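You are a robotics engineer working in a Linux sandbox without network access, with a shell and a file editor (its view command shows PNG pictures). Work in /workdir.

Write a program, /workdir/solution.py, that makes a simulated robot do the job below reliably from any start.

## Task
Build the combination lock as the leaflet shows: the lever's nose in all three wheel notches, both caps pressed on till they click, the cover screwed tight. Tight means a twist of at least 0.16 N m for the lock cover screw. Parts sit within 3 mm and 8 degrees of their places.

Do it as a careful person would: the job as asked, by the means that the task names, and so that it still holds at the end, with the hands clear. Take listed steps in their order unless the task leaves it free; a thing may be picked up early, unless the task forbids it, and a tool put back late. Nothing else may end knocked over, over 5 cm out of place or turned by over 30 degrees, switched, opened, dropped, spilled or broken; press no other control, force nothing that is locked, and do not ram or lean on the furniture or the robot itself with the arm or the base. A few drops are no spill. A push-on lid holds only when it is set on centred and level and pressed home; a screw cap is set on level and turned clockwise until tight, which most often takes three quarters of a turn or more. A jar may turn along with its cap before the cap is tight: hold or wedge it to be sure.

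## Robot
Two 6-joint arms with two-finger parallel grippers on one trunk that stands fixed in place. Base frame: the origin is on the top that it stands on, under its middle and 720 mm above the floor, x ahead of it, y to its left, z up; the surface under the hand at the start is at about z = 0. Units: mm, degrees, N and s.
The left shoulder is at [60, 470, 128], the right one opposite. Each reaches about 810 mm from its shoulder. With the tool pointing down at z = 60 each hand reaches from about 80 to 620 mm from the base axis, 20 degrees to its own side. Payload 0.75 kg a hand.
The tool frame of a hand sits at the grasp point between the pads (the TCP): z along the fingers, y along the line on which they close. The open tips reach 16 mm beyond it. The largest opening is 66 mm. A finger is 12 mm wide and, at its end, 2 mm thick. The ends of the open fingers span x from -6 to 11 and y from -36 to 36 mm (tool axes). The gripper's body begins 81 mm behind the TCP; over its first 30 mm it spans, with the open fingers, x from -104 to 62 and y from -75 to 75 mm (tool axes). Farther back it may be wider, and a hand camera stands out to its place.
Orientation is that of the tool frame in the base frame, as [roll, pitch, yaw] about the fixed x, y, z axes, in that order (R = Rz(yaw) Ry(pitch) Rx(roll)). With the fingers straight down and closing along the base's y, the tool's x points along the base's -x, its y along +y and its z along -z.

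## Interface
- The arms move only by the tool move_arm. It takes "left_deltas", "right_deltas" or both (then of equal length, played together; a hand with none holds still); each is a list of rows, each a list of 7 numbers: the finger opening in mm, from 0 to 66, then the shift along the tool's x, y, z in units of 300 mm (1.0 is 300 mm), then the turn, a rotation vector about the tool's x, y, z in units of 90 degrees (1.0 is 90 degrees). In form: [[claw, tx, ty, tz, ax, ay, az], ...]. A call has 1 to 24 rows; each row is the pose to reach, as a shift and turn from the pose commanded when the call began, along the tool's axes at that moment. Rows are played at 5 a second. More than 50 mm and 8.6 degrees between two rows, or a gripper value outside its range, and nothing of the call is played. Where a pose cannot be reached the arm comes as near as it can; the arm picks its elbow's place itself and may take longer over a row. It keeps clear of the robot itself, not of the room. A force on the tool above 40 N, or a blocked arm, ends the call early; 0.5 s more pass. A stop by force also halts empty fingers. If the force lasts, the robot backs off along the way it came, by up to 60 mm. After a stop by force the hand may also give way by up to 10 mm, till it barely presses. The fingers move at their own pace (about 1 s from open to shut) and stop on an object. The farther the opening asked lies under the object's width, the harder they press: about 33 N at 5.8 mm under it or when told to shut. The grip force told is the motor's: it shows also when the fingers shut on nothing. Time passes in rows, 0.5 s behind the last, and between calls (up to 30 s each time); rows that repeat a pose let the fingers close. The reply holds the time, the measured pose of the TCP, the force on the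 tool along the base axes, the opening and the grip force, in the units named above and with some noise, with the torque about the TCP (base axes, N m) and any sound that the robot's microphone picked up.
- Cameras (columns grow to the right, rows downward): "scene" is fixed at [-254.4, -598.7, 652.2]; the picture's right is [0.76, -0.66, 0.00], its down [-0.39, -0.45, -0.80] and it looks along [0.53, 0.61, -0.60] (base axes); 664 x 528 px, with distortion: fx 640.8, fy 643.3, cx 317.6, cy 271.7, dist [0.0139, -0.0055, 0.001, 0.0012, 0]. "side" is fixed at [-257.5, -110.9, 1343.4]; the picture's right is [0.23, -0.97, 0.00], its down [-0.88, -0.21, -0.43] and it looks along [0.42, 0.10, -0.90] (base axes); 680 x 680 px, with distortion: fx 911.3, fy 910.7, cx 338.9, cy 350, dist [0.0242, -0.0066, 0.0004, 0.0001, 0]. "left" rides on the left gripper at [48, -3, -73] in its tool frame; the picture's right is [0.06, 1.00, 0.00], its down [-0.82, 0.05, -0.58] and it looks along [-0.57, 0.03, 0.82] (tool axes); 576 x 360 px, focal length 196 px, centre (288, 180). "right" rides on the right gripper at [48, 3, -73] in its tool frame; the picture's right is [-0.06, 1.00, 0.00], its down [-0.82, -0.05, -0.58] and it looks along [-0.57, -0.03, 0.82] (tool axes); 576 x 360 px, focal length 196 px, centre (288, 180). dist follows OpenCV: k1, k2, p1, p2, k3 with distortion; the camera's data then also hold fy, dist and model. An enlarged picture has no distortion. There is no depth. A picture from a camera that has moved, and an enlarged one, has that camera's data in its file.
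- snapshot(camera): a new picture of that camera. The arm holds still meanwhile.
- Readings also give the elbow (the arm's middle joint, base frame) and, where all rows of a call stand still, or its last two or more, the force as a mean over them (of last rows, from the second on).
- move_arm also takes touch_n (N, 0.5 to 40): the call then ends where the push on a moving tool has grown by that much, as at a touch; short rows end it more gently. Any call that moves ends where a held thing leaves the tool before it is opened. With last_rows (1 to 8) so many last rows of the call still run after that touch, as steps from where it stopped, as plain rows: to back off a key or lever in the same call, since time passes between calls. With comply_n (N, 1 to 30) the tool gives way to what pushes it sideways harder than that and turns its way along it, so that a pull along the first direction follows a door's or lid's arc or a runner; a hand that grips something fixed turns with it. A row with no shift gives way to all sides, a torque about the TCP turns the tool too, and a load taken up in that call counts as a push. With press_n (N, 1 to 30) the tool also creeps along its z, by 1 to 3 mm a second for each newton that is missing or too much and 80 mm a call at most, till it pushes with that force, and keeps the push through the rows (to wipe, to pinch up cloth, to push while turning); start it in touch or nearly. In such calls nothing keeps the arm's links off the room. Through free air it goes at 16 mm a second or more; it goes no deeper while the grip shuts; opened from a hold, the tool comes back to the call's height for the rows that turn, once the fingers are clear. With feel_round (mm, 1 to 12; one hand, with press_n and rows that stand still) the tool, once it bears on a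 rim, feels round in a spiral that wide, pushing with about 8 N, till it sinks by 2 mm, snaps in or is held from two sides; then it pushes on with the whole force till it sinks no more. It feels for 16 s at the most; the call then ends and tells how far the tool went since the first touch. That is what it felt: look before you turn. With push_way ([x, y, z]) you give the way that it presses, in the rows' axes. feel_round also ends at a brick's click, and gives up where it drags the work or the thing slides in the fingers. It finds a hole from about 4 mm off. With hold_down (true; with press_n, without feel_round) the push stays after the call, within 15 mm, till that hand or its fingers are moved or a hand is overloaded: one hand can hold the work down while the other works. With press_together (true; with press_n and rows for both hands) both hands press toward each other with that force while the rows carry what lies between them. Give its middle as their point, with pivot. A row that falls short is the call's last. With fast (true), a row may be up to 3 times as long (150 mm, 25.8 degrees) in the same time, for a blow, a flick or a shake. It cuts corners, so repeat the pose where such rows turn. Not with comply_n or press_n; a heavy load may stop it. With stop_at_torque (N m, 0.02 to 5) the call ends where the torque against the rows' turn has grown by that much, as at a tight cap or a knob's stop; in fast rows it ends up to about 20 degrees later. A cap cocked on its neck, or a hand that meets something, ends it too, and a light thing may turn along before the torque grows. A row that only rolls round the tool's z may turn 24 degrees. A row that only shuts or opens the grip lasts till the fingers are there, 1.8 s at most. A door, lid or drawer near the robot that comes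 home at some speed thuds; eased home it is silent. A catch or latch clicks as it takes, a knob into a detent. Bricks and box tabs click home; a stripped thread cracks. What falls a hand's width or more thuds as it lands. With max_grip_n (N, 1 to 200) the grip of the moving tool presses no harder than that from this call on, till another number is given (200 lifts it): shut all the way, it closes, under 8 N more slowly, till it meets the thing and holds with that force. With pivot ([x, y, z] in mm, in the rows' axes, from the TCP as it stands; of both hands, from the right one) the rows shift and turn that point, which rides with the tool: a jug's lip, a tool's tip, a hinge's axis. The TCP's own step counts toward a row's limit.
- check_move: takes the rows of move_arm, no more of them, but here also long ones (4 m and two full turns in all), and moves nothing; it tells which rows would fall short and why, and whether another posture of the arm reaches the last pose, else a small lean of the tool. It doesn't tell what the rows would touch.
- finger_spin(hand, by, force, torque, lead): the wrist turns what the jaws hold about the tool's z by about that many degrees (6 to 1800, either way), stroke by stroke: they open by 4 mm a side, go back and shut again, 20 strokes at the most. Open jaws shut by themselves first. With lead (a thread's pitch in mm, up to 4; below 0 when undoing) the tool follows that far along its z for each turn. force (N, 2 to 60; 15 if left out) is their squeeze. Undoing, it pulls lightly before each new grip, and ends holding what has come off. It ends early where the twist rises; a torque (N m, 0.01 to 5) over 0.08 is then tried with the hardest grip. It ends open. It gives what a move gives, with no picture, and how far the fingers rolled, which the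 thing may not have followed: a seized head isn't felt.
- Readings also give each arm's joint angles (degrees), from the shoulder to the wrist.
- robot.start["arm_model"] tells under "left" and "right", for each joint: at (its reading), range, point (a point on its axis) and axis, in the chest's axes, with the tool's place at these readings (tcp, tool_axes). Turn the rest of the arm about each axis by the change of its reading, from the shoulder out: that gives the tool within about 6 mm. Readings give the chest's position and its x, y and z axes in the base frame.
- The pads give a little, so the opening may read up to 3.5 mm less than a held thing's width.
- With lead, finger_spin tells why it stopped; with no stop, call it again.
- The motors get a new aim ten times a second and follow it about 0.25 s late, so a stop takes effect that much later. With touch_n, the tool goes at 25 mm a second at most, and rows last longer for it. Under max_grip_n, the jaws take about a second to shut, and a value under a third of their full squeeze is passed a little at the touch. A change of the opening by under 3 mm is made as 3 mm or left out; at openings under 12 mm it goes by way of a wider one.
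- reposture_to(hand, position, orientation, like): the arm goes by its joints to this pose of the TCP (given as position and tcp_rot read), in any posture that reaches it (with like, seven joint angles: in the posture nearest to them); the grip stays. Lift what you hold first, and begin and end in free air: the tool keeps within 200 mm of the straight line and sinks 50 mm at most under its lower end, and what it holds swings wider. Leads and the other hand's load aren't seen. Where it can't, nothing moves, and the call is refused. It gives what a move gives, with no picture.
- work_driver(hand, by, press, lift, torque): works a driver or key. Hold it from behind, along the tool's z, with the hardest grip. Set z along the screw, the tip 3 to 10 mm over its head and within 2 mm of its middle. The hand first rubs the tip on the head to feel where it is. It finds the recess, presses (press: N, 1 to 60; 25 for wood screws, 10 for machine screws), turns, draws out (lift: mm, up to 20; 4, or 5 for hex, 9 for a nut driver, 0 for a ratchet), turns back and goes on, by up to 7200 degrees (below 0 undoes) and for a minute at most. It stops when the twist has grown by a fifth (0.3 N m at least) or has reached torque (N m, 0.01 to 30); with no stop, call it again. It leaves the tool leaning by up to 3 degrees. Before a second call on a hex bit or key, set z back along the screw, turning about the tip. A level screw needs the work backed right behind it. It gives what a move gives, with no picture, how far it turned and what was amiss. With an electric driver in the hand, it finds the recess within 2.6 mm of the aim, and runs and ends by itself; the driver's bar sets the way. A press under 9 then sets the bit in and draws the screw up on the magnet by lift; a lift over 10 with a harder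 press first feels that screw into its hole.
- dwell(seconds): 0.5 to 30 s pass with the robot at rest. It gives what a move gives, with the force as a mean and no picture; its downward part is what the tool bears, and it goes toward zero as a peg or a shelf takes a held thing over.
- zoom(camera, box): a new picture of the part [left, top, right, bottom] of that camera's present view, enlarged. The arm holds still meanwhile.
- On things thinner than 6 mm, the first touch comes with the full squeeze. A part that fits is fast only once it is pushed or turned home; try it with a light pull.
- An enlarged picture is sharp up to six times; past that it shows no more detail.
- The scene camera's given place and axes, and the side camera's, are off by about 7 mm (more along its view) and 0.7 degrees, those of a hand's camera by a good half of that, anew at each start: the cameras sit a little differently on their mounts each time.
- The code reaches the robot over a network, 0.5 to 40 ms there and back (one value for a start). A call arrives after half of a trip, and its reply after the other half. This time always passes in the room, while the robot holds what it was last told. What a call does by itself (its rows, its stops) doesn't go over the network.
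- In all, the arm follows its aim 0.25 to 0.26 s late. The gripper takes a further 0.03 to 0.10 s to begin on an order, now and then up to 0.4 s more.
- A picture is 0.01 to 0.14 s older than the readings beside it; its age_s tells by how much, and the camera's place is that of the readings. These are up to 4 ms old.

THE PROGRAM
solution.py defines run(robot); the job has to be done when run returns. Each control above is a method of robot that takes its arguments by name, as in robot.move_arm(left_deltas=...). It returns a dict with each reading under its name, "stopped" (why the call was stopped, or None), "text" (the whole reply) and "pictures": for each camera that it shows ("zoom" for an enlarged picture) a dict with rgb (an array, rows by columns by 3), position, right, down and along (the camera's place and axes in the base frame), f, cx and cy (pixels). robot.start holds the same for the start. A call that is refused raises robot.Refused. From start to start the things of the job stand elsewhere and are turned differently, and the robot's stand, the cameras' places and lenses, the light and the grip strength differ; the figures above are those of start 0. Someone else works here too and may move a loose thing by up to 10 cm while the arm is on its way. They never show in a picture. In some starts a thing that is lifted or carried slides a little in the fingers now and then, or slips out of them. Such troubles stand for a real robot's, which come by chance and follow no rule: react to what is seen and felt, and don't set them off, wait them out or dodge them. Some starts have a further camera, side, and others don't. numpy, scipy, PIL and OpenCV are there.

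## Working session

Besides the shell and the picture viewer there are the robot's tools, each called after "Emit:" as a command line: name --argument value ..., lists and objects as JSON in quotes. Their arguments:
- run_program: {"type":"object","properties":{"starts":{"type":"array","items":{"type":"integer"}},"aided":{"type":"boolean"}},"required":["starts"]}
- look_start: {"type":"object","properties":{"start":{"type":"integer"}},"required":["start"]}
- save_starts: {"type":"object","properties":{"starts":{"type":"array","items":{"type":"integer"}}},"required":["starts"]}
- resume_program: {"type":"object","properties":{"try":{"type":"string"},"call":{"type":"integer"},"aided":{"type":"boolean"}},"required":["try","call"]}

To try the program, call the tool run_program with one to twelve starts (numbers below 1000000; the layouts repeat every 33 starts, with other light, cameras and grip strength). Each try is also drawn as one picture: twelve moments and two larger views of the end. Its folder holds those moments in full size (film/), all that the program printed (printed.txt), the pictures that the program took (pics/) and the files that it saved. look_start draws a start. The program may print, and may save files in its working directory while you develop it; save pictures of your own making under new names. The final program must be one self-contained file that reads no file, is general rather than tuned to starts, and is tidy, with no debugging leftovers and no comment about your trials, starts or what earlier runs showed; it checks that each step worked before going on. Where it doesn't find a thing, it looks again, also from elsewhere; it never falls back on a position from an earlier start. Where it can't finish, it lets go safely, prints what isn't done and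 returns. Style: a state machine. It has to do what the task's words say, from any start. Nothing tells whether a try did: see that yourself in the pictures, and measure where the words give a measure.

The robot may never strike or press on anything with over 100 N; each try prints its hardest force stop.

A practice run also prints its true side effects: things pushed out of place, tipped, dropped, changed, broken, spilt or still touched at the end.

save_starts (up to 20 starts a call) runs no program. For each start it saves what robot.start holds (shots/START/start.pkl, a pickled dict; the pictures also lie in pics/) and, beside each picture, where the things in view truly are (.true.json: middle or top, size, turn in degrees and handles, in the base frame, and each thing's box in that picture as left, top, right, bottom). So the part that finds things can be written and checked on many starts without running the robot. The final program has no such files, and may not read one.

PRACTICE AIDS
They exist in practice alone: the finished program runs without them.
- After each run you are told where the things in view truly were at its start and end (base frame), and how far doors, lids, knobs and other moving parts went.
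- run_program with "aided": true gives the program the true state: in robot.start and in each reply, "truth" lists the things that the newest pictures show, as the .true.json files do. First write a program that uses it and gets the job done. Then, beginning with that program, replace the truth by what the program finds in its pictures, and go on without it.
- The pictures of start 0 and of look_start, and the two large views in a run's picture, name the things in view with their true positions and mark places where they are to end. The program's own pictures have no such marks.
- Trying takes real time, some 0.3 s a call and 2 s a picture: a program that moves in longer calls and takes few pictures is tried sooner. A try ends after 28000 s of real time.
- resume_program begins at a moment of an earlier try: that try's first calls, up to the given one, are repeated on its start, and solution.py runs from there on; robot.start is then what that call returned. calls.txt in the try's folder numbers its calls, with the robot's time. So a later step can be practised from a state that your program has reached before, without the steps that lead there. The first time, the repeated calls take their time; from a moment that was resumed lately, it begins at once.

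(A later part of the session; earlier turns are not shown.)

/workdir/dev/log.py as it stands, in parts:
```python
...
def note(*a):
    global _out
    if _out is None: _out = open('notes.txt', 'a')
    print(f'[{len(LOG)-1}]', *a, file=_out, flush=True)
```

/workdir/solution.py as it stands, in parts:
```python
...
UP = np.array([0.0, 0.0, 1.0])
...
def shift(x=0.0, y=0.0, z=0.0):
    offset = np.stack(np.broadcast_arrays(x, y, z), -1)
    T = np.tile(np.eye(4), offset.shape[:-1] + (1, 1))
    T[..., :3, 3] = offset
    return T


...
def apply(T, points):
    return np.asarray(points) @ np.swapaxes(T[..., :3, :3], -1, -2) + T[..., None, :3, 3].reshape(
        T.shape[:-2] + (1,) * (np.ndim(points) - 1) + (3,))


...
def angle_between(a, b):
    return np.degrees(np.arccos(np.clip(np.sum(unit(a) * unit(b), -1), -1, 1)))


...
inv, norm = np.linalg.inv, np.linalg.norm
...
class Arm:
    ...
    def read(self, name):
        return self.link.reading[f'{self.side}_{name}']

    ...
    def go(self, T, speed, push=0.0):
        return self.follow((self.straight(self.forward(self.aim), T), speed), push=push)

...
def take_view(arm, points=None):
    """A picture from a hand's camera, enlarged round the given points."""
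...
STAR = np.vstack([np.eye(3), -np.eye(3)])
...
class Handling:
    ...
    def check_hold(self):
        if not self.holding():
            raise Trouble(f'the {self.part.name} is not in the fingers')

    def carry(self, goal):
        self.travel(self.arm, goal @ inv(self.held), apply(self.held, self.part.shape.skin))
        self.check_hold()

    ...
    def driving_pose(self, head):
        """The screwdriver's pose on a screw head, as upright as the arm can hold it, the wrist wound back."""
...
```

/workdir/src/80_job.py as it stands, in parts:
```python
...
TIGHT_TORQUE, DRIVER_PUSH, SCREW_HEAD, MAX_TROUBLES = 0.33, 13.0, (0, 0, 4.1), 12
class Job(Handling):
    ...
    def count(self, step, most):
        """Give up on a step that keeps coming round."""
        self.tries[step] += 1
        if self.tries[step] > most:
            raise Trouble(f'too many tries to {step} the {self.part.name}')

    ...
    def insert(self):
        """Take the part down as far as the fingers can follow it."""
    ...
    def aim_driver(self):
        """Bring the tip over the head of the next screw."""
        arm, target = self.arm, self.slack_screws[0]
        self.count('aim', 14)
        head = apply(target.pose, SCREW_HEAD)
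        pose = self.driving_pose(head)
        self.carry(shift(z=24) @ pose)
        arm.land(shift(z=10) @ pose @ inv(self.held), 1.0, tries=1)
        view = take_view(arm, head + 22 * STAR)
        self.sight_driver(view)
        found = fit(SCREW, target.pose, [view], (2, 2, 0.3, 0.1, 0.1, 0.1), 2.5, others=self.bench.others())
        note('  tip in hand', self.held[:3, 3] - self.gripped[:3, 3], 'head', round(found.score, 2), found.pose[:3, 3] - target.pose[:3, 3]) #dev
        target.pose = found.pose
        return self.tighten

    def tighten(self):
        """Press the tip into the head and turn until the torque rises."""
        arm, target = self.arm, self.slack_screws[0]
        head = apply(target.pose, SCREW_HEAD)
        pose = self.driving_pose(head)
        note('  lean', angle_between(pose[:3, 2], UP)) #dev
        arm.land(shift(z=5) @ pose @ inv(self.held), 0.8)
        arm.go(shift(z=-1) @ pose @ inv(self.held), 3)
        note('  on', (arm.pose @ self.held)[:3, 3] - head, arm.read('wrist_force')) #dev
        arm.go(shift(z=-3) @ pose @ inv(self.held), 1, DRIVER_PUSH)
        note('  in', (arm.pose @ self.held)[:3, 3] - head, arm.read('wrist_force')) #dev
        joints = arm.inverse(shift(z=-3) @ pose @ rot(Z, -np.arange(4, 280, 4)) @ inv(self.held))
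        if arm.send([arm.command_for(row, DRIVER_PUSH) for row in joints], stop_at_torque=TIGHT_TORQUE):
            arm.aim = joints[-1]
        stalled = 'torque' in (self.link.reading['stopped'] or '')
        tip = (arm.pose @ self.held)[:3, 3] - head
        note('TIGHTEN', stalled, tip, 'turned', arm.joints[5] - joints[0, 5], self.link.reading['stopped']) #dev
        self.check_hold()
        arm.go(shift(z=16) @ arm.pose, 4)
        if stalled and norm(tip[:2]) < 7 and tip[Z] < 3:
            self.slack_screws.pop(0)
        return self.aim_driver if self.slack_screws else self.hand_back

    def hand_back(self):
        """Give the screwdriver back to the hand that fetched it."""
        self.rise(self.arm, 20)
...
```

View /tmp/m1.jpg

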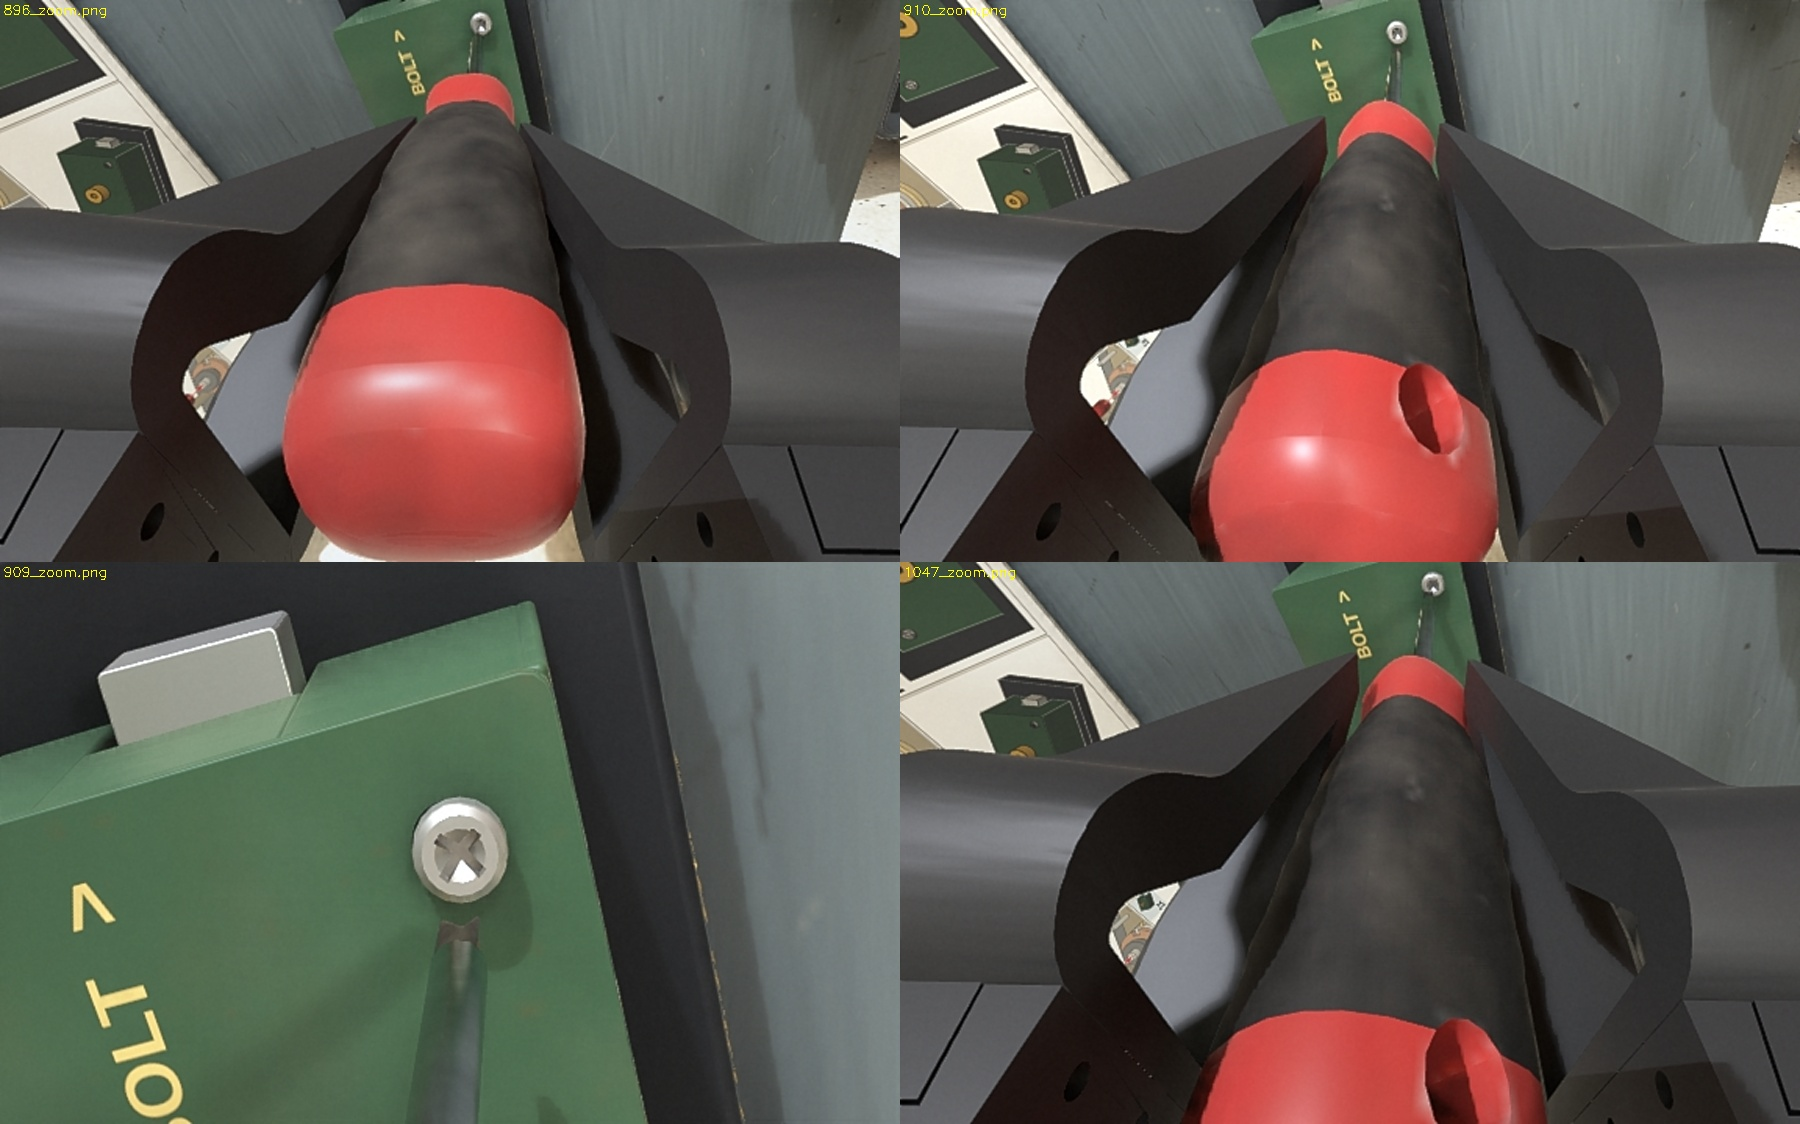

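```bash
cd /workdir && cat src/20_arm.py
```

```text
# ---------------------------------------------------------------- arms

UPPER_ARM, FOREARM, HAND_LENGTH, ELBOW_CRANK = 305.9, 300.0, 199.74, 11.22
JOINT_LOW = np.array([-170, -100, 20, -110, 14, -170])
JOINT_HIGH = np.array([170, 66, 172, 110, 122, 170])
DEAD_BAND = np.array([0.3, 0.5, 0.5, 0.2, 0.2, 0.35])
RUN_UP = np.array([0.6, 0, 0, 1.0, 0, 1.0])
GIVE, LINK_WEIGHTS = 0.19e-3, np.array([5.6, 3.7, 6.3])    # degrees per N mm; N at elbow, wrist and tool
ROW_TURN, MAX_ROWS, WIDE_OPEN = 6.0, 24, 66.0


class Link:
    """The robot's controls, with the newest readings kept."""

    def __init__(self, robot):
        self.robot, self.reading, self.clicks = robot, robot.start, 0

    def call(self, control, **arguments):
        try:
            reply = getattr(self.robot, control)(**arguments)
        except self.robot.Refused as refusal:
            raise Trouble(f'{control} was refused: {refusal}') from refusal
        if 'left_position' in reply:
            self.reading = reply
            self.clicks += any(line.startswith('heard') and ('snap' in line or 'click' in line)
                               for line in reply['text'].splitlines())
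        return reply


class Arm:
    """One arm. Poses and joints are true ones, that is readings corrected by the calibration."""

    def __init__(self, link, side):
        self.link, self.side = link, side
        self.sign = -1 if side == 'left' else 1
        self.shoulder = np.array([60.0, -470.0 * self.sign, 128.0])
        self.stand = shift(*self.shoulder)      # where the shoulder truly is
        self.offset = np.zeros(6)
        self.trim = np.zeros(6)
        self.opening = WIDE_OPEN
        self.command = self.told_joints(self.read_pose())
        self.aim = self.command.copy()
        self.in_step = False
        picture = link.reading['pictures'][side]
        self.lens = np.array([picture['cx'], picture['cy'], picture['f']], float)
        self.frame = np.array(np.shape(picture['rgb'])[1::-1])
        self.told_mount = inv(self.read_pose()) @ told_camera(picture)
        self.mount = self.told_mount.copy()

    def frames(self, joints):
        """Poses of the shoulder, the elbow, the wrist's three joints and the tool."""
        q = np.moveaxis(np.asarray(joints, float), -1, 0)
        waist = self.stand @ rot(Z, self.sign * q[0])
        elbow = waist @ rot(Y, q[1] + ELBOW_CRANK) @ shift(z=UPPER_ARM)
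        wrist = elbow @ rot(Y, q[2] - 90 - ELBOW_CRANK) @ shift(x=FOREARM)
        hand = wrist @ rot(X, self.sign * q[3]) @ rot(Y, q[4]) @ rot(X, self.sign * q[5])
        return elbow, wrist, hand @ rot(Y, 90) @ shift(z=HAND_LENGTH)

    def forward(self, joints):
        return self.frames(joints)[-1]

    def inverse(self, T):
        """Joints for tool poses, elbow up; NaN where out of reach."""
        T = inv(self.stand) @ T
        wrist = T[..., :3, 3] - HAND_LENGTH * T[..., :3, Z]
        out, high = norm(wrist[..., :2], axis=-1), wrist[..., Z]
        span = np.hypot(out, high)
        cosine = (UPPER_ARM ** 2 + span ** 2 - FOREARM ** 2) / (2 * UPPER_ARM * span)
        lean = np.arctan2(out, high) - np.arccos(np.where(abs(cosine) < 1, cosine, np.nan))
        pitch = np.degrees(np.arctan2(UPPER_ARM * np.cos(lean) - high, out - UPPER_ARM * np.sin(lean)))
        W = rot(Y, -pitch) @ rot(Z, -heading(wrist)) @ T @ rot(Y, -90)
        second = np.degrees(lean) - ELBOW_CRANK
        return np.stack([self.sign * heading(wrist), second, pitch + 90 - second,
                         self.sign * np.degrees(np.arctan2(W[..., 1, 0], -W[..., 2, 0])),
                         np.degrees(np.arccos(np.clip(W[..., 0, 0], -1, 1))),
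                         self.sign * np.degrees(np.arctan2(W[..., 0, 1], W[..., 0, 2]))], -1)

    def read(self, name):
        return self.link.reading[f'{self.side}_{name}']

    def read_pose(self):
        turn = Rotation.from_euler('xyz', self.read('tcp_rot'), degrees=True)
        return make_pose(self.read('position'), turn.as_matrix())

    def told_joints(self, T):
        """The joint readings that go with a tool pose as the robot tells it."""
        return self.inverse(self.stand @ shift(*-self.shoulder) @ T)

    @property
    def joints(self):
        return self.told_joints(self.read_pose()) + self.offset

    @property
    def pose(self):
        return self.forward(self.joints)

    def command_for(self, joints, push=0.0):
        """The command under which the soft arm hangs at these joints and pushes straight down."""
        frames = self.frames(joints + np.vstack([np.zeros(6), 0.1 * np.eye(6)]))
        energy = sum(weight * frame[:, Z, 3] for weight, frame in zip(LINK_WEIGHTS - (0, 0, push), frames))
        return joints - self.offset + self.trim + GIVE * (energy[1:] - energy[0]) / np.radians(0.1)

    def send(self, commands, **options):
        """Play joint commands as rows; tells whether all of them were played."""
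        for first in range(0, len(commands), MAX_ROWS):
            chunk = np.array(commands[first:first + MAX_ROWS])
            steps = pose_step(inv(self.forward(self.command)) @ self.forward(chunk))
            rows = [[float(self.opening), *map(float, step / ([300] * 3 + [90] * 3))] for step in steps]
            reply = self.link.call('move_arm', **{f'{self.side}_deltas': rows}, **options)
            self.command = chunk[-1]
            if reply['stopped'] or 'out of reach' in reply['text']:
                self.lose_step()
                return False
        return True

    def lose_step(self):
        """After a stop the robot holds the arm where it is; count further rows from there."""
        self.aim = self.joints
        self.command, self.in_step = self.command_for(self.aim), False

    def regain_step(self):
        """In free air, give the arm an absolute command so that relative rows add up again."""
        self.aim, self.trim = self.joints, np.zeros(6)
        self.command = self.command_for(self.aim)
        T = shift(*self.shoulder) @ inv(self.stand) @ self.forward(self.command)
        angles = Rotation.from_matrix(T[:3, :3]).as_euler('xyz', degrees=True)
        self.link.call('reposture_to', hand=self.side, position=T[:3, 3].tolist(),
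                       orientation=angles.tolist(), like=np.insert(self.command, 2, 0).tolist())
        self.in_step = True

    def between(self, path, speed):
        """Joints along a path of waypoints, at most `speed` mm or a row's turn apart."""
        fine = np.vstack([np.linspace(a, b, 8, endpoint=False) for a, b in zip(path, path[1:])] + [path[-1]])
        poses = self.forward(fine)
        steps = pose_step(inv(poses[:-1]) @ poses[1:])
        effort = np.maximum(norm(steps[:, :3], axis=1) / speed, norm(steps[:, 3:], axis=1) / ROW_TURN)
        clock = np.r_[0, np.cumsum(effort + 1e-9)]
        ticks = np.linspace(0, clock[-1], int(np.ceil(clock[-1])) + 1)[1:]
        return np.array([np.interp(ticks, clock, joint) for joint in fine.T]).T

    def follow(self, *legs, push=0.0):
        """Play legs of (waypoints, speed), leading each moving joint by its friction."""
        commands, drive = [], np.zeros(6)
        for waypoints, speed in legs:
            if np.isnan(waypoints).any():
                raise Trouble('a pose is out of reach')
            for aim in self.between(np.vstack([self.aim, waypoints]), speed):
                drive, self.aim = np.clip(drive + (aim - self.aim) / 0.1, -1, 1), aim
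                commands.append(self.command_for(aim, push) + DEAD_BAND * drive)
        return self.send(commands + commands[-1:])

    def straight(self, start, end):
        """Waypoints on the line between two poses."""
        step = pose_step(inv(start) @ end)
        count = int(norm(step[:3]) / 12) + 1
        return self.inverse(np.array([start @ small_pose(step * k / count) for k in range(1, count + 1)]))

    def go(self, T, speed, push=0.0):
        return self.follow((self.straight(self.forward(self.aim), T), speed), push=push)

    def come_down(self, T, clear=0.0, speed=5.0):
        """Come down onto a pose, each joint from the same side every time and in line from `clear` above it."""
        above, in_line = shift(z=clear + 14) @ T, shift(z=clear) @ T
        approach = self.straight(self.forward(self.aim), above)
        run_up = approach[-1:] - RUN_UP
        descent = np.vstack([self.straight(above, in_line), self.straight(in_line, T)])
        return self.follow((approach, 18), (run_up, 18), (descent, speed))

    def learn_trim(self, gain):
        self.trim -= np.clip(gain * (self.joints - self.aim), -1, 1)

    def land(self, T, tolerance, clear=0.0, tries=4):
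        """Come down onto a pose in free air, again and again until it is met."""
        for attempt in range(tries):
            if not self.come_down(T, clear):
                raise Trouble('the arm met something on its way down')
            error = self.pose[:3, 3] - T[:3, 3]
            note('  land', error, (self.joints - self.aim)) #dev
            self.learn_trim(0.5 if attempt else 0.8)
            if norm(error * (1, 1, 0.7)) < tolerance:
                break
        return error

    def roll(self, degrees):
        """Turn the last joint alone."""
        steps = np.outer(np.linspace(0, degrees, int(abs(degrees) / 20) + 2)[1:], np.eye(6)[5])
        self.aim = self.aim + steps[-1]
        return self.send(self.command + steps)

    def grip(self, opening):
        """Work the fingers on the spot; gives the opening they reach."""
        self.opening = float(np.clip(opening, 0, WIDE_OPEN))
        self.send([self.command] * 2)
        return self.read('grip_width')


def told_camera(picture):
    return make_pose(picture['position'], np.array([picture['right'], picture['down'], picture['along']]).T)
```

```bash
cd /workdir && cat dev/h.py | sed -n 1,60p; cat build.py
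```

```text
import os, io, traceback, gzip, resource
REAL_LIMIT, TROUBLE_LIMIT = 4500, 4
_fit = fit; _ov = [0]; _T0 = time.time(); _OFF = [0]; QUIET = [False]
def _name(shape): return next((k for k, v in globals().items() if v is shape and k.isupper()), '?')
def fit(shape, pose, views, spread, reach, axes=np.eye(4), others=(), slack=0.3):
    f = _fit(shape, pose, views, spread, reach, axes, others, slack)
    if 0 < len(views) <= 2 and _name(shape) != '?' and sys._getframe(1).f_code.co_name != 'refine':
        fr = make_pose(apply(pose, shape.middle), axes[:3, :3]); _ov[0] += 1
        note('  fit', _ov[0], _name(shape), pose_step(inv(fr) @ f.pose @ inv(pose) @ fr), 'score %.2f n %d' % (f.score, f.seen))
        v = views[0]; im = np.clip(v.rgb[..., ::-1] * min(2., 110 / np.median(v.rgb)), 0, 255).astype('uint8').copy()
        P, px, n, sc = seen_edges(shape, f.pose, v, others)
        for p in px: cv2.circle(im, tuple((p * 16).astype(int)), 10, (0, 255, 0), -1, cv2.LINE_AA, 4)
        cv2.putText(im, f'{_ov[0]} {_name(shape)} {f.score:.2f}', (4, 18), 0, .6, (0, 255, 255), 2); cv2.imwrite(f'ov{_ov[0]:03d}.jpg', im, [cv2.IMWRITE_JPEG_QUALITY, 80])
    return f
class _P(pickle.Pickler):
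    def persistent_id(s, o):
        if isinstance(o, (Kind, Shape)) or (isinstance(o, type) and o.__name__ in ('Job', 'Bench', 'Part', 'Move', 'Arm', 'Link')):
            return next(k for k, v in globals().items() if v is o)
        if isinstance(o, (Logged, Space)): return 'None'
class _U(pickle.Unpickler):
    def persistent_load(s, k): return globals().get(k)
def checkpoint(job, state):
    n = len(LOG) - 1 + _OFF[0]
    note('==', state.__name__, job.part.name if job.part else '', 'call', n, 't', job.link.reading.get('t'), 'real %.0f cpu %.0f' % (time.time() - _T0, time.process_time()))
    if state.__name__ in ('plan', 'enter', 'inspect', 'run_down', 'hand_over', 'aim_driver', 'hand_back', 'clear', 'put_back'):
        keep = job.link.reading; job.link.reading = _strip(keep)
        with gzip.open(f'state_{n}.pkl', 'wb', 1) as f: _P(f).dump((job, state.__name__, n))
        job.link.reading = keep
    if state.__name__ == 'plan': save_log()
    if state.__name__ in ('survey', 'choose'): note('RSS', resource.getrusage(resource.RUSAGE_SELF).ru_maxrss // 1024)
    late = time.time() - _T0 > REAL_LIMIT and state.__name__ in ('choose', 'survey', 'plan')
    if os.path.exists('/workdir/STOP') or late or (len(job.troubles) >= TROUBLE_LIMIT and state.__name__ == 'survey'):
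        note('WATCHDOG'); save_log(); return True
def note_trouble(state, trouble):
    note('TROUBLE', state.__name__, repr(trouble))
    if not isinstance(trouble, Trouble): note(traceback.format_exc())
def load_job(path):
    with gzip.open('/workdir/runs/' + path) as f: return _U(f).load()
def run(robot):
    try:
        if RESUME:
            job, name, n = load_job(RESUME); _OFF[0] = n; job.link.robot = Logged(robot)
            if 'left_position' in robot.start: job.link.reading = robot.start
            job.space = job.bench.space(job.part); job.run(getattr(job, FIRST or name))
        else:
            job = Job(Logged(robot)); job.run(job.survey)
    finally:
        save_log()
import sys
RESUME = FIRST = None
"""python3 build.py [dev files...]  -> solution.py; lines that end in #dev are left out of the final build"""
import glob, sys
text = ''.join(open(f).read() for f in sorted(glob.glob('/workdir/src/*.py'))).rstrip() + '\n'
open('/workdir/core.py', 'w').write(text + 'def note(*a): pass\ncheckpoint = note_trouble = note\n')
if len(sys.argv) == 1:
    text = ''.join(l for l in text.splitlines(True) if not l.rstrip().endswith('#dev'))
for f in sys.argv[1:]:
    text += '\n\n' + open(f).read()
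open('/workdir/solution.py', 'w').write(text)
print(len(text.splitlines()), 'lines')
```

```bash
cd /workdir && cat > /tmp/e1.py <<'EOF'
import sys; sys.path.insert(0,'/workdir')
from dev.ed import sub
sub('src/80_job.py',
("""        arm, target = self.arm, self.slack_screws[0]
        self.count('aim', 14)
        head = apply(target.pose, SCREW_HEAD)
        pose = self.driving_pose(head)
        self.carry(""", """        arm, target = self.arm, self.slack_screws[0]
        head = apply(target.pose, SCREW_HEAD)
        pose = self.driving_pose(head)
        self.carry("""),
("""        target.pose = found.pose
        return self.tighten

    def tighten(self):
        \"\"\"Press the tip into the head and turn until the torque rises.\"\"\"
        arm, target = self.arm, self.slack_screws[0]
        head = apply(target.pose, SCREW_HEAD)
        pose = self.driving_pose(head)
        note('  lean', angle_between(pose[:3, 2], UP)) #dev
""", """        target.pose = found.pose
        return self.engage

    def engage(self):
        \"\"\"Press the tip into the head. An early touch shows that the tip is farther from the camera than it looked.\"\"\"
        self.count('aim', 16)
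        arm, head = self.arm, apply(self.slack_screws[0].pose, SCREW_HEAD)
        pose, trim = self.driving_pose(head), arm.trim.copy()
        note('  lean', angle_between(pose[:3, 2], UP)) #dev
"""),
("""        note('  in', (arm.pose @ self.held)[:3, 3] - head, arm.read('wrist_force')) #dev
        joints =""", """        note('  in', (arm.pose @ self.held)[:3, 3] - head, arm.read('wrist_force')) #dev
        take_view(arm, head + 14 * STAR) #dev
        early = (arm.pose @ self.held)[Z, 3] - head[Z] - 1.5
        if early < 3:
            return self.tighten
        ray = self.held[:3, 3] - arm.mount[:3, 3]
        self.held, arm.trim = shift(*ray * early / ray[Z]) @ self.held, trim
        arm.go(shift(z=12) @ pose @ inv(self.held), 4)
        return self.engage

    def tighten(self):
        \"\"\"Turn the screw until the torque rises, or as far as the wrist goes.\"\"\"
        arm, head = self.arm, apply(self.slack_screws[0].pose, SCREW_HEAD)
        pose = self.driving_pose(head)
        joints ="""),
("""        self.check_hold()
        arm.go(shift(z=16) @ arm.pose, 4)""", """        take_view(arm, head + 14 * STAR) #dev
        self.check_hold()
        arm.go(shift(z=16) @ arm.pose, 4)"""))
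EOF
python3 /tmp/e1.py && python3 build.py dev/log.py dev/h.py && grep -n "RESUME =" solution.py
df -h /workdir | tail -1
```

```text
2324 lines
2324:RESUME = FIRST = None
/dev/vda        252G  4.7G   77G   6% /
```

Emit:
run_program --starts '[23,24,25,26,27,28,29,30,31,32]'

```text
start 23: the program ran to its end; ended at 2054 s after 1037 calls; force stops 0; side effects: none; picture: runs/031_start23/film.png
truly, at the start (base frame, mm): brass lock wheel middle [330.0, 440.0, 21.0], turned -93.0 degrees; wheel spacer middle [401.0, 401.0, 20.0], turned -128.0 degrees; steel lock wheel middle [208.0, 421.0, 21.0], turned 172.0 degrees; wheel spacer middle [366.0, 355.0, 20.0], turned -128.0 degrees; copper lock wheel middle [263.0, 492.0, 21.0], turned -58.0 degrees; wheel spacer middle [330.0, 309.0, 20.0], turned -128.0 degrees; drive disc middle [275.0, 369.0, 21.0], turned -128.0 degrees; lock bolt middle [64.0, 146.0, 18.0], turned 86.0 degrees; lock lever middle [142.0, -216.0, 12.0], turned 47.0 degrees; relock spring middle [80.0, 63.0, 8.0], turned 6.0 degrees; relock plunger middle [68.0, 29.0, 11.0], turned -134.0 degrees; lock cover middle [353.0, 149.0, 39.0], turned -87.0 degrees; post cap middle [131.0, 3.0, 6.0], turned -102.0 degrees; lever cap middle [208.0, -141.0, 16.0], turned 154.0 degrees; lock cover screw middle [343.0, -59.0, 8.0], turned -31.0 degrees; lock cover screw middle [404.0, -201.0, 4.0], turned 32.0 degrees
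truly, at the end (base frame, mm): brass lock wheel middle [228.0, 172.0, 37.0], turned -90.0 degrees; wheel spacer middle [228.0, 172.0, 41.0], turned 115.0 degrees; steel lock wheel middle [228.0, 172.0, 45.0], turned -90.0 degrees; wheel spacer middle [228.0, 172.0, 50.0], turned -159.0 degrees; copper lock wheel middle [228.0, 173.0, 54.0], turned -89.0 degrees; wheel spacer middle [228.0, 172.0, 59.0], turned -157.0 degrees; drive disc middle [228.0, 172.0, 64.0], turned -157.0 degrees; lock bolt middle [228.0, 105.0, 47.0], turned -90.0 degrees; lock lever middle [228.0, 134.0, 46.0], turned -89.0 degrees; lock cover middle [227.0, 149.0, 62.0], turned -90.0 degrees; post cap middle [228.0, 172.0, 74.0], turned 71.0 degrees; lever cap middle [228.0, 126.0, 64.0], turned -26.0 degrees; lock cover screw middle [197.0, 96.0, 81.0], turned -50.0 degrees; lock cover screw middle [260.0, 206.0, 81.0], turned -170.0 degrees; lamp hood middle [375.0, -345.0, 50.0], turned -90.0 degrees; brass-framed lens middle [245.0, -377.0, 37.0], turned -90.0 degrees
The lock is built.

start 24: the program ran to its end; ended at 1632 s after 820 calls; force stops 0; side effects: none; picture: runs/031_start24/film.png
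truly, at the start (base frame, mm): brass lock wheel middle [349.0, 351.0, 21.0], turned -84.0 degrees; wheel spacer middle [425.0, 323.0, 20.0], turned -119.0 degrees; steel lock wheel middle [231.0, 313.0, 21.0], turned -179.0 degrees; wheel spacer middle [397.0, 273.0, 20.0], turned -119.0 degrees; copper lock wheel middle [274.0, 392.0, 21.0], turned -49.0 degrees; wheel spacer middle [369.0, 222.0, 20.0], turned -119.0 degrees; drive disc middle [305.0, 272.0, 21.0], turned -119.0 degrees; lock bolt middle [107.0, 32.0, 18.0], turned 73.0 degrees; lock lever middle [122.0, -93.0, 12.0], turned 11.0 degrees; relock spring middle [238.0, -148.0, 18.0], turned 119.0 degrees; relock plunger middle [163.0, -41.0, 11.0], turned 41.0 degrees; lock cover middle [441.0, 48.0, 39.0], turned -68.0 degrees; post cap middle [149.0, -270.0, 6.0], turned 39.0 degrees; lever cap middle [170.0, -200.0, 6.0], turned -165.0 degrees; lock cover screw middle [537.0, -217.0, 4.0], turned -23.0 degrees; lock cover screw middle [480.0, -152.0, 4.0], turned -109.0 degrees
truly, at the end (base frame, mm): brass lock wheel middle [278.0, 72.0, 37.0], turned -89.0 degrees; wheel spacer middle [278.0, 72.0, 59.0], turned -151.0 degrees; steel lock wheel middle [278.0, 72.0, 45.0], turned -90.0 degrees; wheel spacer middle [278.0, 72.0, 50.0], turned -142.0 degrees; copper lock wheel middle [278.0, 72.0, 54.0], turned -91.0 degrees; wheel spacer middle [278.0, 72.0, 41.0], turned -149.0 degrees; drive disc middle [278.0, 72.0, 64.0], turned -120.0 degrees; lock bolt middle [278.0, 4.0, 47.0], turned -90.0 degrees; lock lever middle [278.0, 34.0, 46.0], turned -90.0 degrees; relock spring middle [310.0, 36.0, 37.0], turned 40.0 degrees; relock plunger middle [309.0, 36.0, 56.0], turned 163.0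 degrees; lock cover middle [279.0, 51.0, 62.0], turned -90.0 degrees; post cap middle [278.0, 72.0, 74.0], turned -94.0 degrees; lever cap middle [278.0, 26.0, 64.0], turned 90.0 degrees; lock cover screw middle [247.0, -4.0, 81.0], turned -81.0 degrees; lock cover screw middle [310.0, 106.0, 81.0], turned 7.0 degrees
The lock is built.

start 25: the program ran to its end; ended at 1471 s after 765 calls; force stops 0; side effects: none; picture: runs/031_start25/film.png
truly, at the start (base frame, mm): brass lock wheel middle [209.0, 309.0, 21.0], turned -56.0 degrees; wheel spacer middle [289.0, 320.0, 20.0], turned -91.0 degrees; steel lock wheel middle [122.0, 221.0, 21.0], turned -151.0 degrees; wheel spacer middle [288.0, 262.0, 20.0], turned -91.0 degrees; copper lock wheel middle [124.0, 310.0, 21.0], turned -21.0 degrees; wheel spacer middle [287.0, 204.0, 20.0], turned -91.0 degrees; drive disc middle [207.0, 219.0, 21.0], turned -91.0 degrees; lock bolt middle [121.0, -300.0, 18.0], turned -150.0 degrees; lock lever middle [300.0, -293.0, 12.0], turned 70.0 degrees; relock spring middle [213.0, -80.0, 18.0], turned 38.0 degrees; relock plunger middle [81.0, -52.0, 11.0], turned 172.0 degrees; lock cover middle [373.0, 70.0, 39.0], turned -100.0 degrees; post cap middle [419.0, -139.0, 6.0], turned -146.0 degrees; lever cap middle [132.0, -30.0, 6.0], turned 34.0 degrees; lock cover screw middle [127.0, 63.0, 4.0], turned 164.0 degrees; lock cover screw middle [265.0, -104.0, 14.0], turned 4.0 degrees
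truly, at the end (base frame, mm): brass lock wheel middle [228.0, 73.0, 37.0], turned -90.0 degrees; wheel spacer middle [228.0, 72.0, 41.0], turned -135.0 degrees; steel lock wheel middle [228.0, 73.0, 45.0], turned -90.0 degrees; wheel spacer middle [228.0, 73.0, 59.0], turned -120.0 degrees; copper lock wheel middle [228.0, 72.0, 54.0], turned -89.0 degrees; wheel spacer middle [228.0, 73.0, 50.0], turned -120.0 degrees; drive disc middle [228.0, 72.0, 64.0], turned -99.0 degrees; lock bolt middle [228.0, 5.0, 47.0], turned -90.0 degrees; lock lever middle [228.0, 35.0, 46.0], turned -90.0 degrees; relock spring middle [259.0, 36.0, 37.0], turned -51.0 degrees; relock plunger middle [259.0, 36.0, 56.0], turned 173.0 degrees; lock cover middle [228.0, 51.0, 62.0], turned -90.0 degrees; post cap middle [228.0, 72.0, 74.0], turned -36.0 degrees; lever cap middle [228.0, 27.0, 64.0], turned -10.0 degrees; lock cover screw middle [197.0, -4.0, 81.0], turned -53.0 degrees; lock cover screw middle [260.0, 106.0, 81.0], turned -53.0 degrees
The lock is built.

start 26: the program ran to its end; ended at 1025 s after 495 calls; force stops 0; side effects: none; picture: runs/031_start26/film.png
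truly, at the start (base frame, mm): brass lock wheel middle [378.0, 461.0, 21.0], turned -53.0 degrees; wheel spacer middle [457.0, 476.0, 20.0], turned -88.0 degrees; steel lock wheel middle [296.0, 368.0, 21.0], turned -148.0 degrees; wheel spacer middle [459.0, 418.0, 20.0], turned -88.0 degrees; copper lock wheel middle [292.0, 458.0, 21.0], turned -18.0 degrees; wheel spacer middle [461.0, 360.0, 20.0], turned -88.0 degrees; drive disc middle [381.0, 371.0, 21.0], turned -88.0 degrees; lock bolt middle [243.0, -30.0, 28.0], turned -89.0 degrees; lock lever middle [83.0, 91.0, 12.0], turned -5.0 degrees; relock spring middle [197.0, -25.0, 8.0], turned 158.0 degrees; relock plunger middle [133.0, -158.0, 11.0], turned -35.0 degrees; lock cover middle [442.0, 164.0, 39.0], turned -64.0 degrees; post cap middle [246.0, -134.0, 16.0], turned 38.0 degrees; lever cap middle [231.0, -88.0, 16.0], turned 105.0 degrees; lock cover screw middle [92.0, -8.0, 4.0], turned -141.0 degrees; lock cover screw middle [165.0, 164.0, 4.0], turned -79.0 degrees
truly, at the end (base frame, mm): brass lock wheel middle [278.0, 172.0, 37.0], turned -91.0 degrees; wheel spacer middle [278.0, 172.0, 41.0], turned -165.0 degrees; steel lock wheel middle [149.0, 29.0, 3.0], turned 61.0 degrees; wheel spacer middle [457.0, 418.0, 20.0], turned -88.0 degrees; copper lock wheel middle [291.0, 458.0, 21.0], turned -18.0 degrees; wheel spacer middle [459.0, 360.0, 20.0], turned -88.0 degrees; drive disc middle [379.0, 371.0, 21.0], turned -88.0 degrees; lock bolt middle [243.0, -30.0, 28.0], turned -89.0 degrees; lock lever middle [83.0, 91.0, 12.0], turned -5.0 degrees; relock spring middle [197.0, -25.0, 8.0], turned 158.0 degrees; relock plunger middle [133.0, -158.0, 11.0], turned -35.0 degrees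; lock cover middle [442.0, 164.0, 39.0], turned -64.0 degrees; post cap middle [246.0, -134.0, 16.0], turned 38.0 degrees; lever cap middle [231.0, -88.0, 16.0], turned 105.0 degrees; lock cover screw middle [92.0, -8.0, 4.0], turned -141.0 degrees; lock cover screw middle [165.0, 164.0, 4.0], turned -79.0 degrees
Not done: fit the steel wheel, fit the spacer 2, fit the copper wheel, fit the spacer 3, fit the drive disc, fit the post cap, fit the bolt, fit the lever, fit the lever cap, fit the spring, fit the plunger, fit the cover, fit the screw 1, fit the screw 2, tighten screw 1, tighten screw 2. The last trouble: no grip leads the steel wheel to its place.

start 27: the program ran to its end; ended at 1200 s after 656 calls; force stops 0; side effects: none; picture: runs/031_start27/film.png
truly, at the start (base frame, mm): brass lock wheel middle [265.0, 335.0, 21.0], turned -42.0 degrees; wheel spacer middle [340.0, 366.0, 20.0], turned -77.0 degrees; steel lock wheel middle [204.0, 228.0, 21.0], turned -137.0 degrees; wheel spacer middle [354.0, 310.0, 20.0], turned -77.0 degrees; copper lock wheel middle [182.0, 315.0, 21.0], turned -7.0 degrees; wheel spacer middle [367.0, 253.0, 20.0], turned -77.0 degrees; drive disc middle [286.0, 247.0, 21.0], turned -77.0 degrees; lock bolt middle [149.0, 28.0, 18.0], turned 8.0 degrees; lock lever middle [248.0, -180.0, 22.0], turned -25.0 degrees; relock spring middle [453.0, 244.0, 8.0], turned -107.0 degrees; relock plunger middle [111.0, -51.0, 11.0], turned 37.0 degrees; lock cover middle [441.0, 59.0, 39.0], turned 114.0 degrees; post cap middle [133.0, -180.0, 6.0], turned 124.0 degrees; lever cap middle [73.0, -102.0, 6.0], turned -42.0 degrees; lock cover screw middle [178.0, -60.0, 4.0], turned -37.0 degrees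; lock cover screw middle [503.0, -252.0, 4.0], turned -26.0 degrees
truly, at the end (base frame, mm): brass lock wheel middle [278.0, 72.0, 37.0], turned -89.0 degrees; wheel spacer middle [278.0, 72.0, 59.0], turned -121.0 degrees; steel lock wheel middle [278.0, 72.0, 45.0], turned -90.0 degrees; wheel spacer middle [278.0, 72.0, 50.0], turned -106.0 degrees; copper lock wheel middle [278.0, 72.0, 54.0], turned -89.0 degrees; wheel spacer middle [278.0, 72.0, 41.0], turned -120.0 degrees; drive disc middle [278.0, 72.0, 64.0], turned -91.0 degrees; lock bolt middle [278.0, 4.0, 47.0], turned -90.0 degrees; lock lever middle [278.0, 34.0, 46.0], turned -91.0 degrees; relock spring middle [309.0, 37.0, 37.0], turned -61.0 degrees; relock plunger middle [309.0, 35.0, 56.0], turned 37.0 degrees; lock cover middle [279.0, 51.0, 62.0], turned -90.0 degrees; post cap middle [278.0, 72.0, 74.0], turned -28.0 degrees; lever cap middle [278.0, 26.0, 64.0], turned -176.0 degrees; lock cover screw middle [310.0, 106.0, 81.0], turned -28.0 degrees; lock cover screw middle [247.0, -4.0, 81.0], turned -68.0 degrees
The lock is built.

start 28: the program ran to its end; ended at 1668 s after 853 calls; force stops 0; side effects: none; picture: runs/031_start28/film.png
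truly, at the start (base frame, mm): brass lock wheel middle [371.0, 351.0, 21.0], turned -46.0 degrees; wheel spacer middle [448.0, 377.0, 20.0], turned -81.0 degrees; steel lock wheel middle [302.0, 248.0, 21.0], turned -141.0 degrees; wheel spacer middle [457.0, 319.0, 20.0], turned -81.0 degrees; copper lock wheel middle [287.0, 337.0, 21.0], turned -11.0 degrees; wheel spacer middle [467.0, 262.0, 20.0], turned -81.0 degrees; drive disc middle [386.0, 262.0, 21.0], turned -81.0 degrees; lock bolt middle [77.0, -68.0, 18.0], turned -139.0 degrees; lock lever middle [95.0, 20.0, 12.0], turned -129.0 degrees; relock spring middle [456.0, 156.0, 8.0], turned 79.0 degrees; relock plunger middle [432.0, -42.0, 11.0], turned -6.0 degrees; lock cover middle [420.0, 64.0, 39.0], turned -90.0 degrees; post cap middle [165.0, -170.0, 6.0], turned -46.0 degrees; lever cap middle [170.0, 19.0, 6.0], turned -171.0 degrees; lock cover screw middle [201.0, -244.0, 4.0], turned 81.0 degrees; lock cover screw middle [395.0, -308.0, 4.0], turned 95.0 degrees
truly, at the end (base frame, mm): brass lock wheel middle [278.0, 72.0, 37.0], turned -91.0 degrees; wheel spacer middle [278.0, 72.0, 59.0], turned -126.0 degrees; steel lock wheel middle [278.0, 73.0, 45.0], turned -91.0 degrees; wheel spacer middle [278.0, 72.0, 50.0], turned -174.0 degrees; copper lock wheel middle [278.0, 73.0, 54.0], turned -90.0 degrees; wheel spacer middle [278.0, 72.0, 41.0], turned -84.0 degrees; drive disc middle [278.0, 72.0, 64.0], turned -105.0 degrees; lock bolt middle [278.0, 5.0, 47.0], turned -89.0 degrees; lock lever middle [278.0, 35.0, 46.0], turned -91.0 degrees; relock spring middle [456.0, 156.0, 8.0], turned 79.0 degrees; relock plunger middle [432.0, -42.0, 11.0], turned -6.0 degrees;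 lock cover middle [420.0, 64.0, 39.0], turned -90.0 degrees; post cap middle [278.0, 72.0, 74.0], turned 165.0 degrees; lever cap middle [277.0, 27.0, 64.0], turned -158.0 degrees; lock cover screw middle [201.0, -244.0, 4.0], turned 81.0 degrees; lock cover screw middle [395.0, -308.0, 4.0], turned 95.0 degrees
Not done: fit the spring, fit the plunger, fit the cover, fit the screw 1, fit the screw 2, tighten screw 1, tighten screw 2. The last trouble: the spring is not to be seen.

start 29: the program ran to its end; ended at 1127 s after 611 calls; force stops 0; side effects: none; picture: runs/031_start29/film.png
truly, at the start (base frame, mm): brass lock wheel middle [315.0, 422.0, 21.0], turned -45.0 degrees; wheel spacer middle [392.0, 449.0, 20.0], turned -80.0 degrees; steel lock wheel middle [248.0, 319.0, 21.0], turned -140.0 degrees; wheel spacer middle [402.0, 391.0, 20.0], turned -80.0 degrees; copper lock wheel middle [232.0, 407.0, 21.0], turned -10.0 degrees; wheel spacer middle [412.0, 334.0, 20.0], turned -80.0 degrees; drive disc middle [331.0, 333.0, 21.0], turned -80.0 degrees; lock bolt middle [89.0, 90.0, 18.0], turned 141.0 degrees; lock lever middle [164.0, -151.0, 12.0], turned -172.0 degrees; relock spring middle [223.0, 227.0, 8.0], turned -175.0 degrees; relock plunger middle [441.0, 53.0, 11.0], turned 124.0 degrees; lock cover middle [406.0, 155.0, 39.0], turned -91.0 degrees; post cap middle [214.0, -271.0, 6.0], turned -119.0 degrees; lever cap middle [177.0, 0.0, 6.0], turned -134.0 degrees; lock cover screw middle [172.0, 190.0, 4.0], turned -158.0 degrees; lock cover screw middle [292.0, -94.0, 14.0], turned -34.0 degrees
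truly, at the end (base frame, mm): brass lock wheel middle [278.0, 122.0, 37.0], turned -90.0 degrees; wheel spacer middle [278.0, 122.0, 50.0], turned -152.0 degrees; steel lock wheel middle [278.0, 123.0, 45.0], turned -91.0 degrees; wheel spacer middle [278.0, 122.0, 41.0], turned -139.0 degrees; copper lock wheel middle [278.0, 122.0, 54.0], turned -90.0 degrees; wheel spacer middle [278.0, 122.0, 59.0], turned -107.0 degrees; drive disc middle [278.0, 122.0, 64.0], turned -108.0 degrees; lock bolt middle [278.0, 55.0, 47.0], turned -90.0 degrees; lock lever middle [278.0, 85.0, 46.0], turned -90.0 degrees; relock plunger middle [309.0, 86.0, 56.0], turned -160.0 degrees; lock cover middle [277.0, 100.0, 62.0], turned -90.0 degrees; post cap middle [278.0, 122.0, 74.0], turned -179.0 degrees; lock cover screw middle [247.0, 46.0, 81.0], turned -49.0 degrees; lock cover screw middle [310.0, 156.0, 81.0], turned -29.0 degrees; lamp hood middle [425.0, -395.0, 50.0], turned -90.0 degrees; colour slide middle [295.0, -365.0, 37.0], turned -90.0 degrees
The lock is built.

start 30: the program ran to its end; ended at 1594 s after 807 calls; force stops 0; side effects: none; picture: runs/031_start30/film.png
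truly, at the start (base frame, mm): brass lock wheel middle [290.0, 384.0, 21.0], turned -56.0 degrees; wheel spacer middle [370.0, 395.0, 20.0], turned -91.0 degrees; steel lock wheel middle [204.0, 295.0, 21.0], turned -151.0 degrees; wheel spacer middle [369.0, 337.0, 20.0], turned -91.0 degrees; copper lock wheel middle [205.0, 385.0, 21.0], turned -21.0 degrees; wheel spacer middle [368.0, 279.0, 20.0], turned -91.0 degrees; drive disc middle [289.0, 294.0, 21.0], turned -91.0 degrees; lock bolt middle [210.0, -197.0, 28.0], turned -177.0 degrees; lock lever middle [46.0, 84.0, 12.0], turned 164.0 degrees; relock spring middle [103.0, -13.0, 8.0], turned 106.0 degrees; relock plunger middle [140.0, 92.0, 11.0], turned -119.0 degrees; lock cover middle [439.0, 138.0, 39.0], turned 175.0 degrees; post cap middle [309.0, -214.0, 16.0], turned 25.0 degrees; lever cap middle [512.0, -133.0, 6.0], turned -160.0 degrees; lock cover screw middle [391.0, 1.0, 4.0], turned -118.0 degrees; lock cover screw middle [176.0, -275.0, 4.0], turned -14.0 degrees
truly, at the end (base frame, mm): brass lock wheel middle [278.0, 122.0, 37.0], turned -92.0 degrees; wheel spacer middle [278.0, 122.0, 41.0], turned -152.0 degrees; steel lock wheel middle [278.0, 123.0, 45.0], turned -92.0 degrees; wheel spacer middle [277.0, 122.0, 50.0], turned -121.0 degrees; copper lock wheel middle [278.0, 123.0, 54.0], turned -90.0 degrees; wheel spacer middle [278.0, 122.0, 59.0], turned -122.0 degrees; drive disc middle [278.0, 122.0, 64.0], turned -105.0 degrees; lock bolt middle [278.0, 54.0, 47.0], turned -90.0 degrees; relock spring middle [309.0, 86.0, 37.0], turned 77.0 degrees; relock plunger middle [309.0, 87.0, 56.0], turned -58.0 degrees; lock cover middle [277.0, 99.0, 62.0], turned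 -90.0 degrees; post cap middle [278.0, 122.0, 74.0], turned 72.0 degrees; lever cap middle [278.0, 76.0, 64.0], turned -115.0 degrees; lock cover screw middle [247.0, 46.0, 81.0], turned -68.0 degrees; lock cover screw middle [310.0, 156.0, 81.0], turned 10.0 degrees; lamp hood middle [425.0, -395.0, 50.0], turned -90.0 degrees
The lock is built.

start 31: the program ran to its end; ended at 1510 s after 792 calls; force stops 0; side effects: none; picture: runs/031_start31/film.png
truly, at the start (base frame, mm): brass lock wheel middle [298.0, 347.0, 21.0], turned -59.0 degrees; wheel spacer middle [379.0, 355.0, 20.0], turned -94.0 degrees; steel lock wheel middle [207.0, 263.0, 21.0], turned -154.0 degrees; wheel spacer middle [374.0, 297.0, 20.0], turned -94.0 degrees; copper lock wheel middle [213.0, 353.0, 21.0], turned -24.0 degrees; wheel spacer middle [370.0, 239.0, 20.0], turned -94.0 degrees; drive disc middle [292.0, 257.0, 21.0], turned -94.0 degrees; lock bolt middle [126.0, 125.0, 18.0], turned -85.0 degrees; lock lever middle [556.0, -189.0, 12.0], turned 159.0 degrees; relock spring middle [186.0, 120.0, 8.0], turned 3.0 degrees; relock plunger middle [351.0, -88.0, 21.0], turned 116.0 degrees; lock cover middle [430.0, 88.0, 39.0], turned 7.0 degrees; post cap middle [113.0, -177.0, 6.0], turned -36.0 degrees; lever cap middle [369.0, -250.0, 6.0], turned -153.0 degrees; lock cover screw middle [420.0, -238.0, 4.0], turned 169.0 degrees; lock cover screw middle [153.0, -50.0, 4.0], turned -122.0 degrees
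truly, at the end (base frame, mm): brass lock wheel middle [278.0, 122.0, 37.0], turned -91.0 degrees; wheel spacer middle [278.0, 122.0, 41.0], turned -153.0 degrees; steel lock wheel middle [278.0, 123.0, 45.0], turned -91.0 degrees; wheel spacer middle [278.0, 122.0, 50.0], turned -129.0 degrees; copper lock wheel middle [278.0, 123.0, 54.0], turned -91.0 degrees; wheel spacer middle [278.0, 123.0, 59.0], turned -125.0 degrees; drive disc middle [278.0, 122.0, 64.0], turned -124.0 degrees; lock bolt middle [278.0, 55.0, 47.0], turned -91.0 degrees; lock lever middle [278.0, 85.0, 46.0], turned -90.0 degrees; relock spring middle [309.0, 86.0, 37.0], turned 62.0 degrees; relock plunger middle [310.0, 86.0, 56.0], turned 26.0 degrees; lock cover middle [278.0, 100.0, 62.0], turned -91.0 degrees; post cap middle [278.0, 122.0, 74.0], turned -78.0 degrees; lock cover screw middle [310.0, 156.0, 81.0], turned 12.0 degrees; lock cover screw middle [247.0, 46.0, 81.0], turned 143.0 degrees; lamp hood middle [425.0, -395.0, 50.0], turned -90.0 degrees
The lock is built.

start 32: the program ran to its end; ended at 1482 s after 759 calls; force stops 0; side effects: none; picture: runs/031_start32/film.png
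truly, at the start (base frame, mm): brass lock wheel middle [289.0, 351.0, 21.0], turned -71.0 degrees; wheel spacer middle [369.0, 341.0, 20.0], turned -106.0 degrees; steel lock wheel middle [182.0, 288.0, 21.0], turned -166.0 degrees; wheel spacer middle [353.0, 286.0, 20.0], turned -106.0 degrees; copper lock wheel middle [207.0, 375.0, 21.0], turned -36.0 degrees; wheel spacer middle [337.0, 230.0, 20.0], turned -106.0 degrees; drive disc middle [264.0, 264.0, 21.0], turned -106.0 degrees; lock bolt middle [474.0, -306.0, 18.0], turned 11.0 degrees; lock lever middle [330.0, -304.0, 12.0], turned -46.0 degrees; relock spring middle [258.0, -238.0, 18.0], turned 14.0 degrees; relock plunger middle [334.0, -154.0, 21.0], turned 65.0 degrees; lock cover middle [452.0, 65.0, 39.0], turned 117.0 degrees; post cap middle [162.0, -265.0, 6.0], turned -145.0 degrees; lever cap middle [144.0, 95.0, 6.0], turned -86.0 degrees; lock cover screw middle [255.0, -304.0, 4.0], turned -120.0 degrees; lock cover screw middle [119.0, 42.0, 4.0], turned 127.0 degrees
truly, at the end (base frame, mm): brass lock wheel middle [278.0, 72.0, 37.0], turned -90.0 degrees; wheel spacer middle [278.0, 72.0, 41.0], turned -150.0 degrees; steel lock wheel middle [278.0, 72.0, 45.0], turned -90.0 degrees; wheel spacer middle [278.0, 72.0, 50.0], turned -135.0 degrees; copper lock wheel middle [278.0, 72.0, 54.0], turned -90.0 degrees; wheel spacer middle [278.0, 72.0, 59.0], turned -137.0 degrees; drive disc middle [278.0, 72.0, 64.0], turned -136.0 degrees; lock bolt middle [278.0, 5.0, 47.0], turned -91.0 degrees; lock lever middle [279.0, 35.0, 46.0], turned -90.0 degrees; relock spring middle [309.0, 36.0, 37.0], turned -64.0 degrees; relock plunger middle [309.0, 35.0, 56.0], turned -131.0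 degrees; lock cover middle [277.0, 51.0, 62.0], turned -90.0 degrees; post cap middle [278.0, 72.0, 74.0], turned 81.0 degrees; lever cap middle [278.0, 27.0, 64.0], turned -72.0 degrees; lock cover screw middle [310.0, 106.0, 81.0], turned 39.0 degrees; lock cover screw middle [247.0, -4.0, 81.0], turned -54.0 degrees
The lock is built.
```

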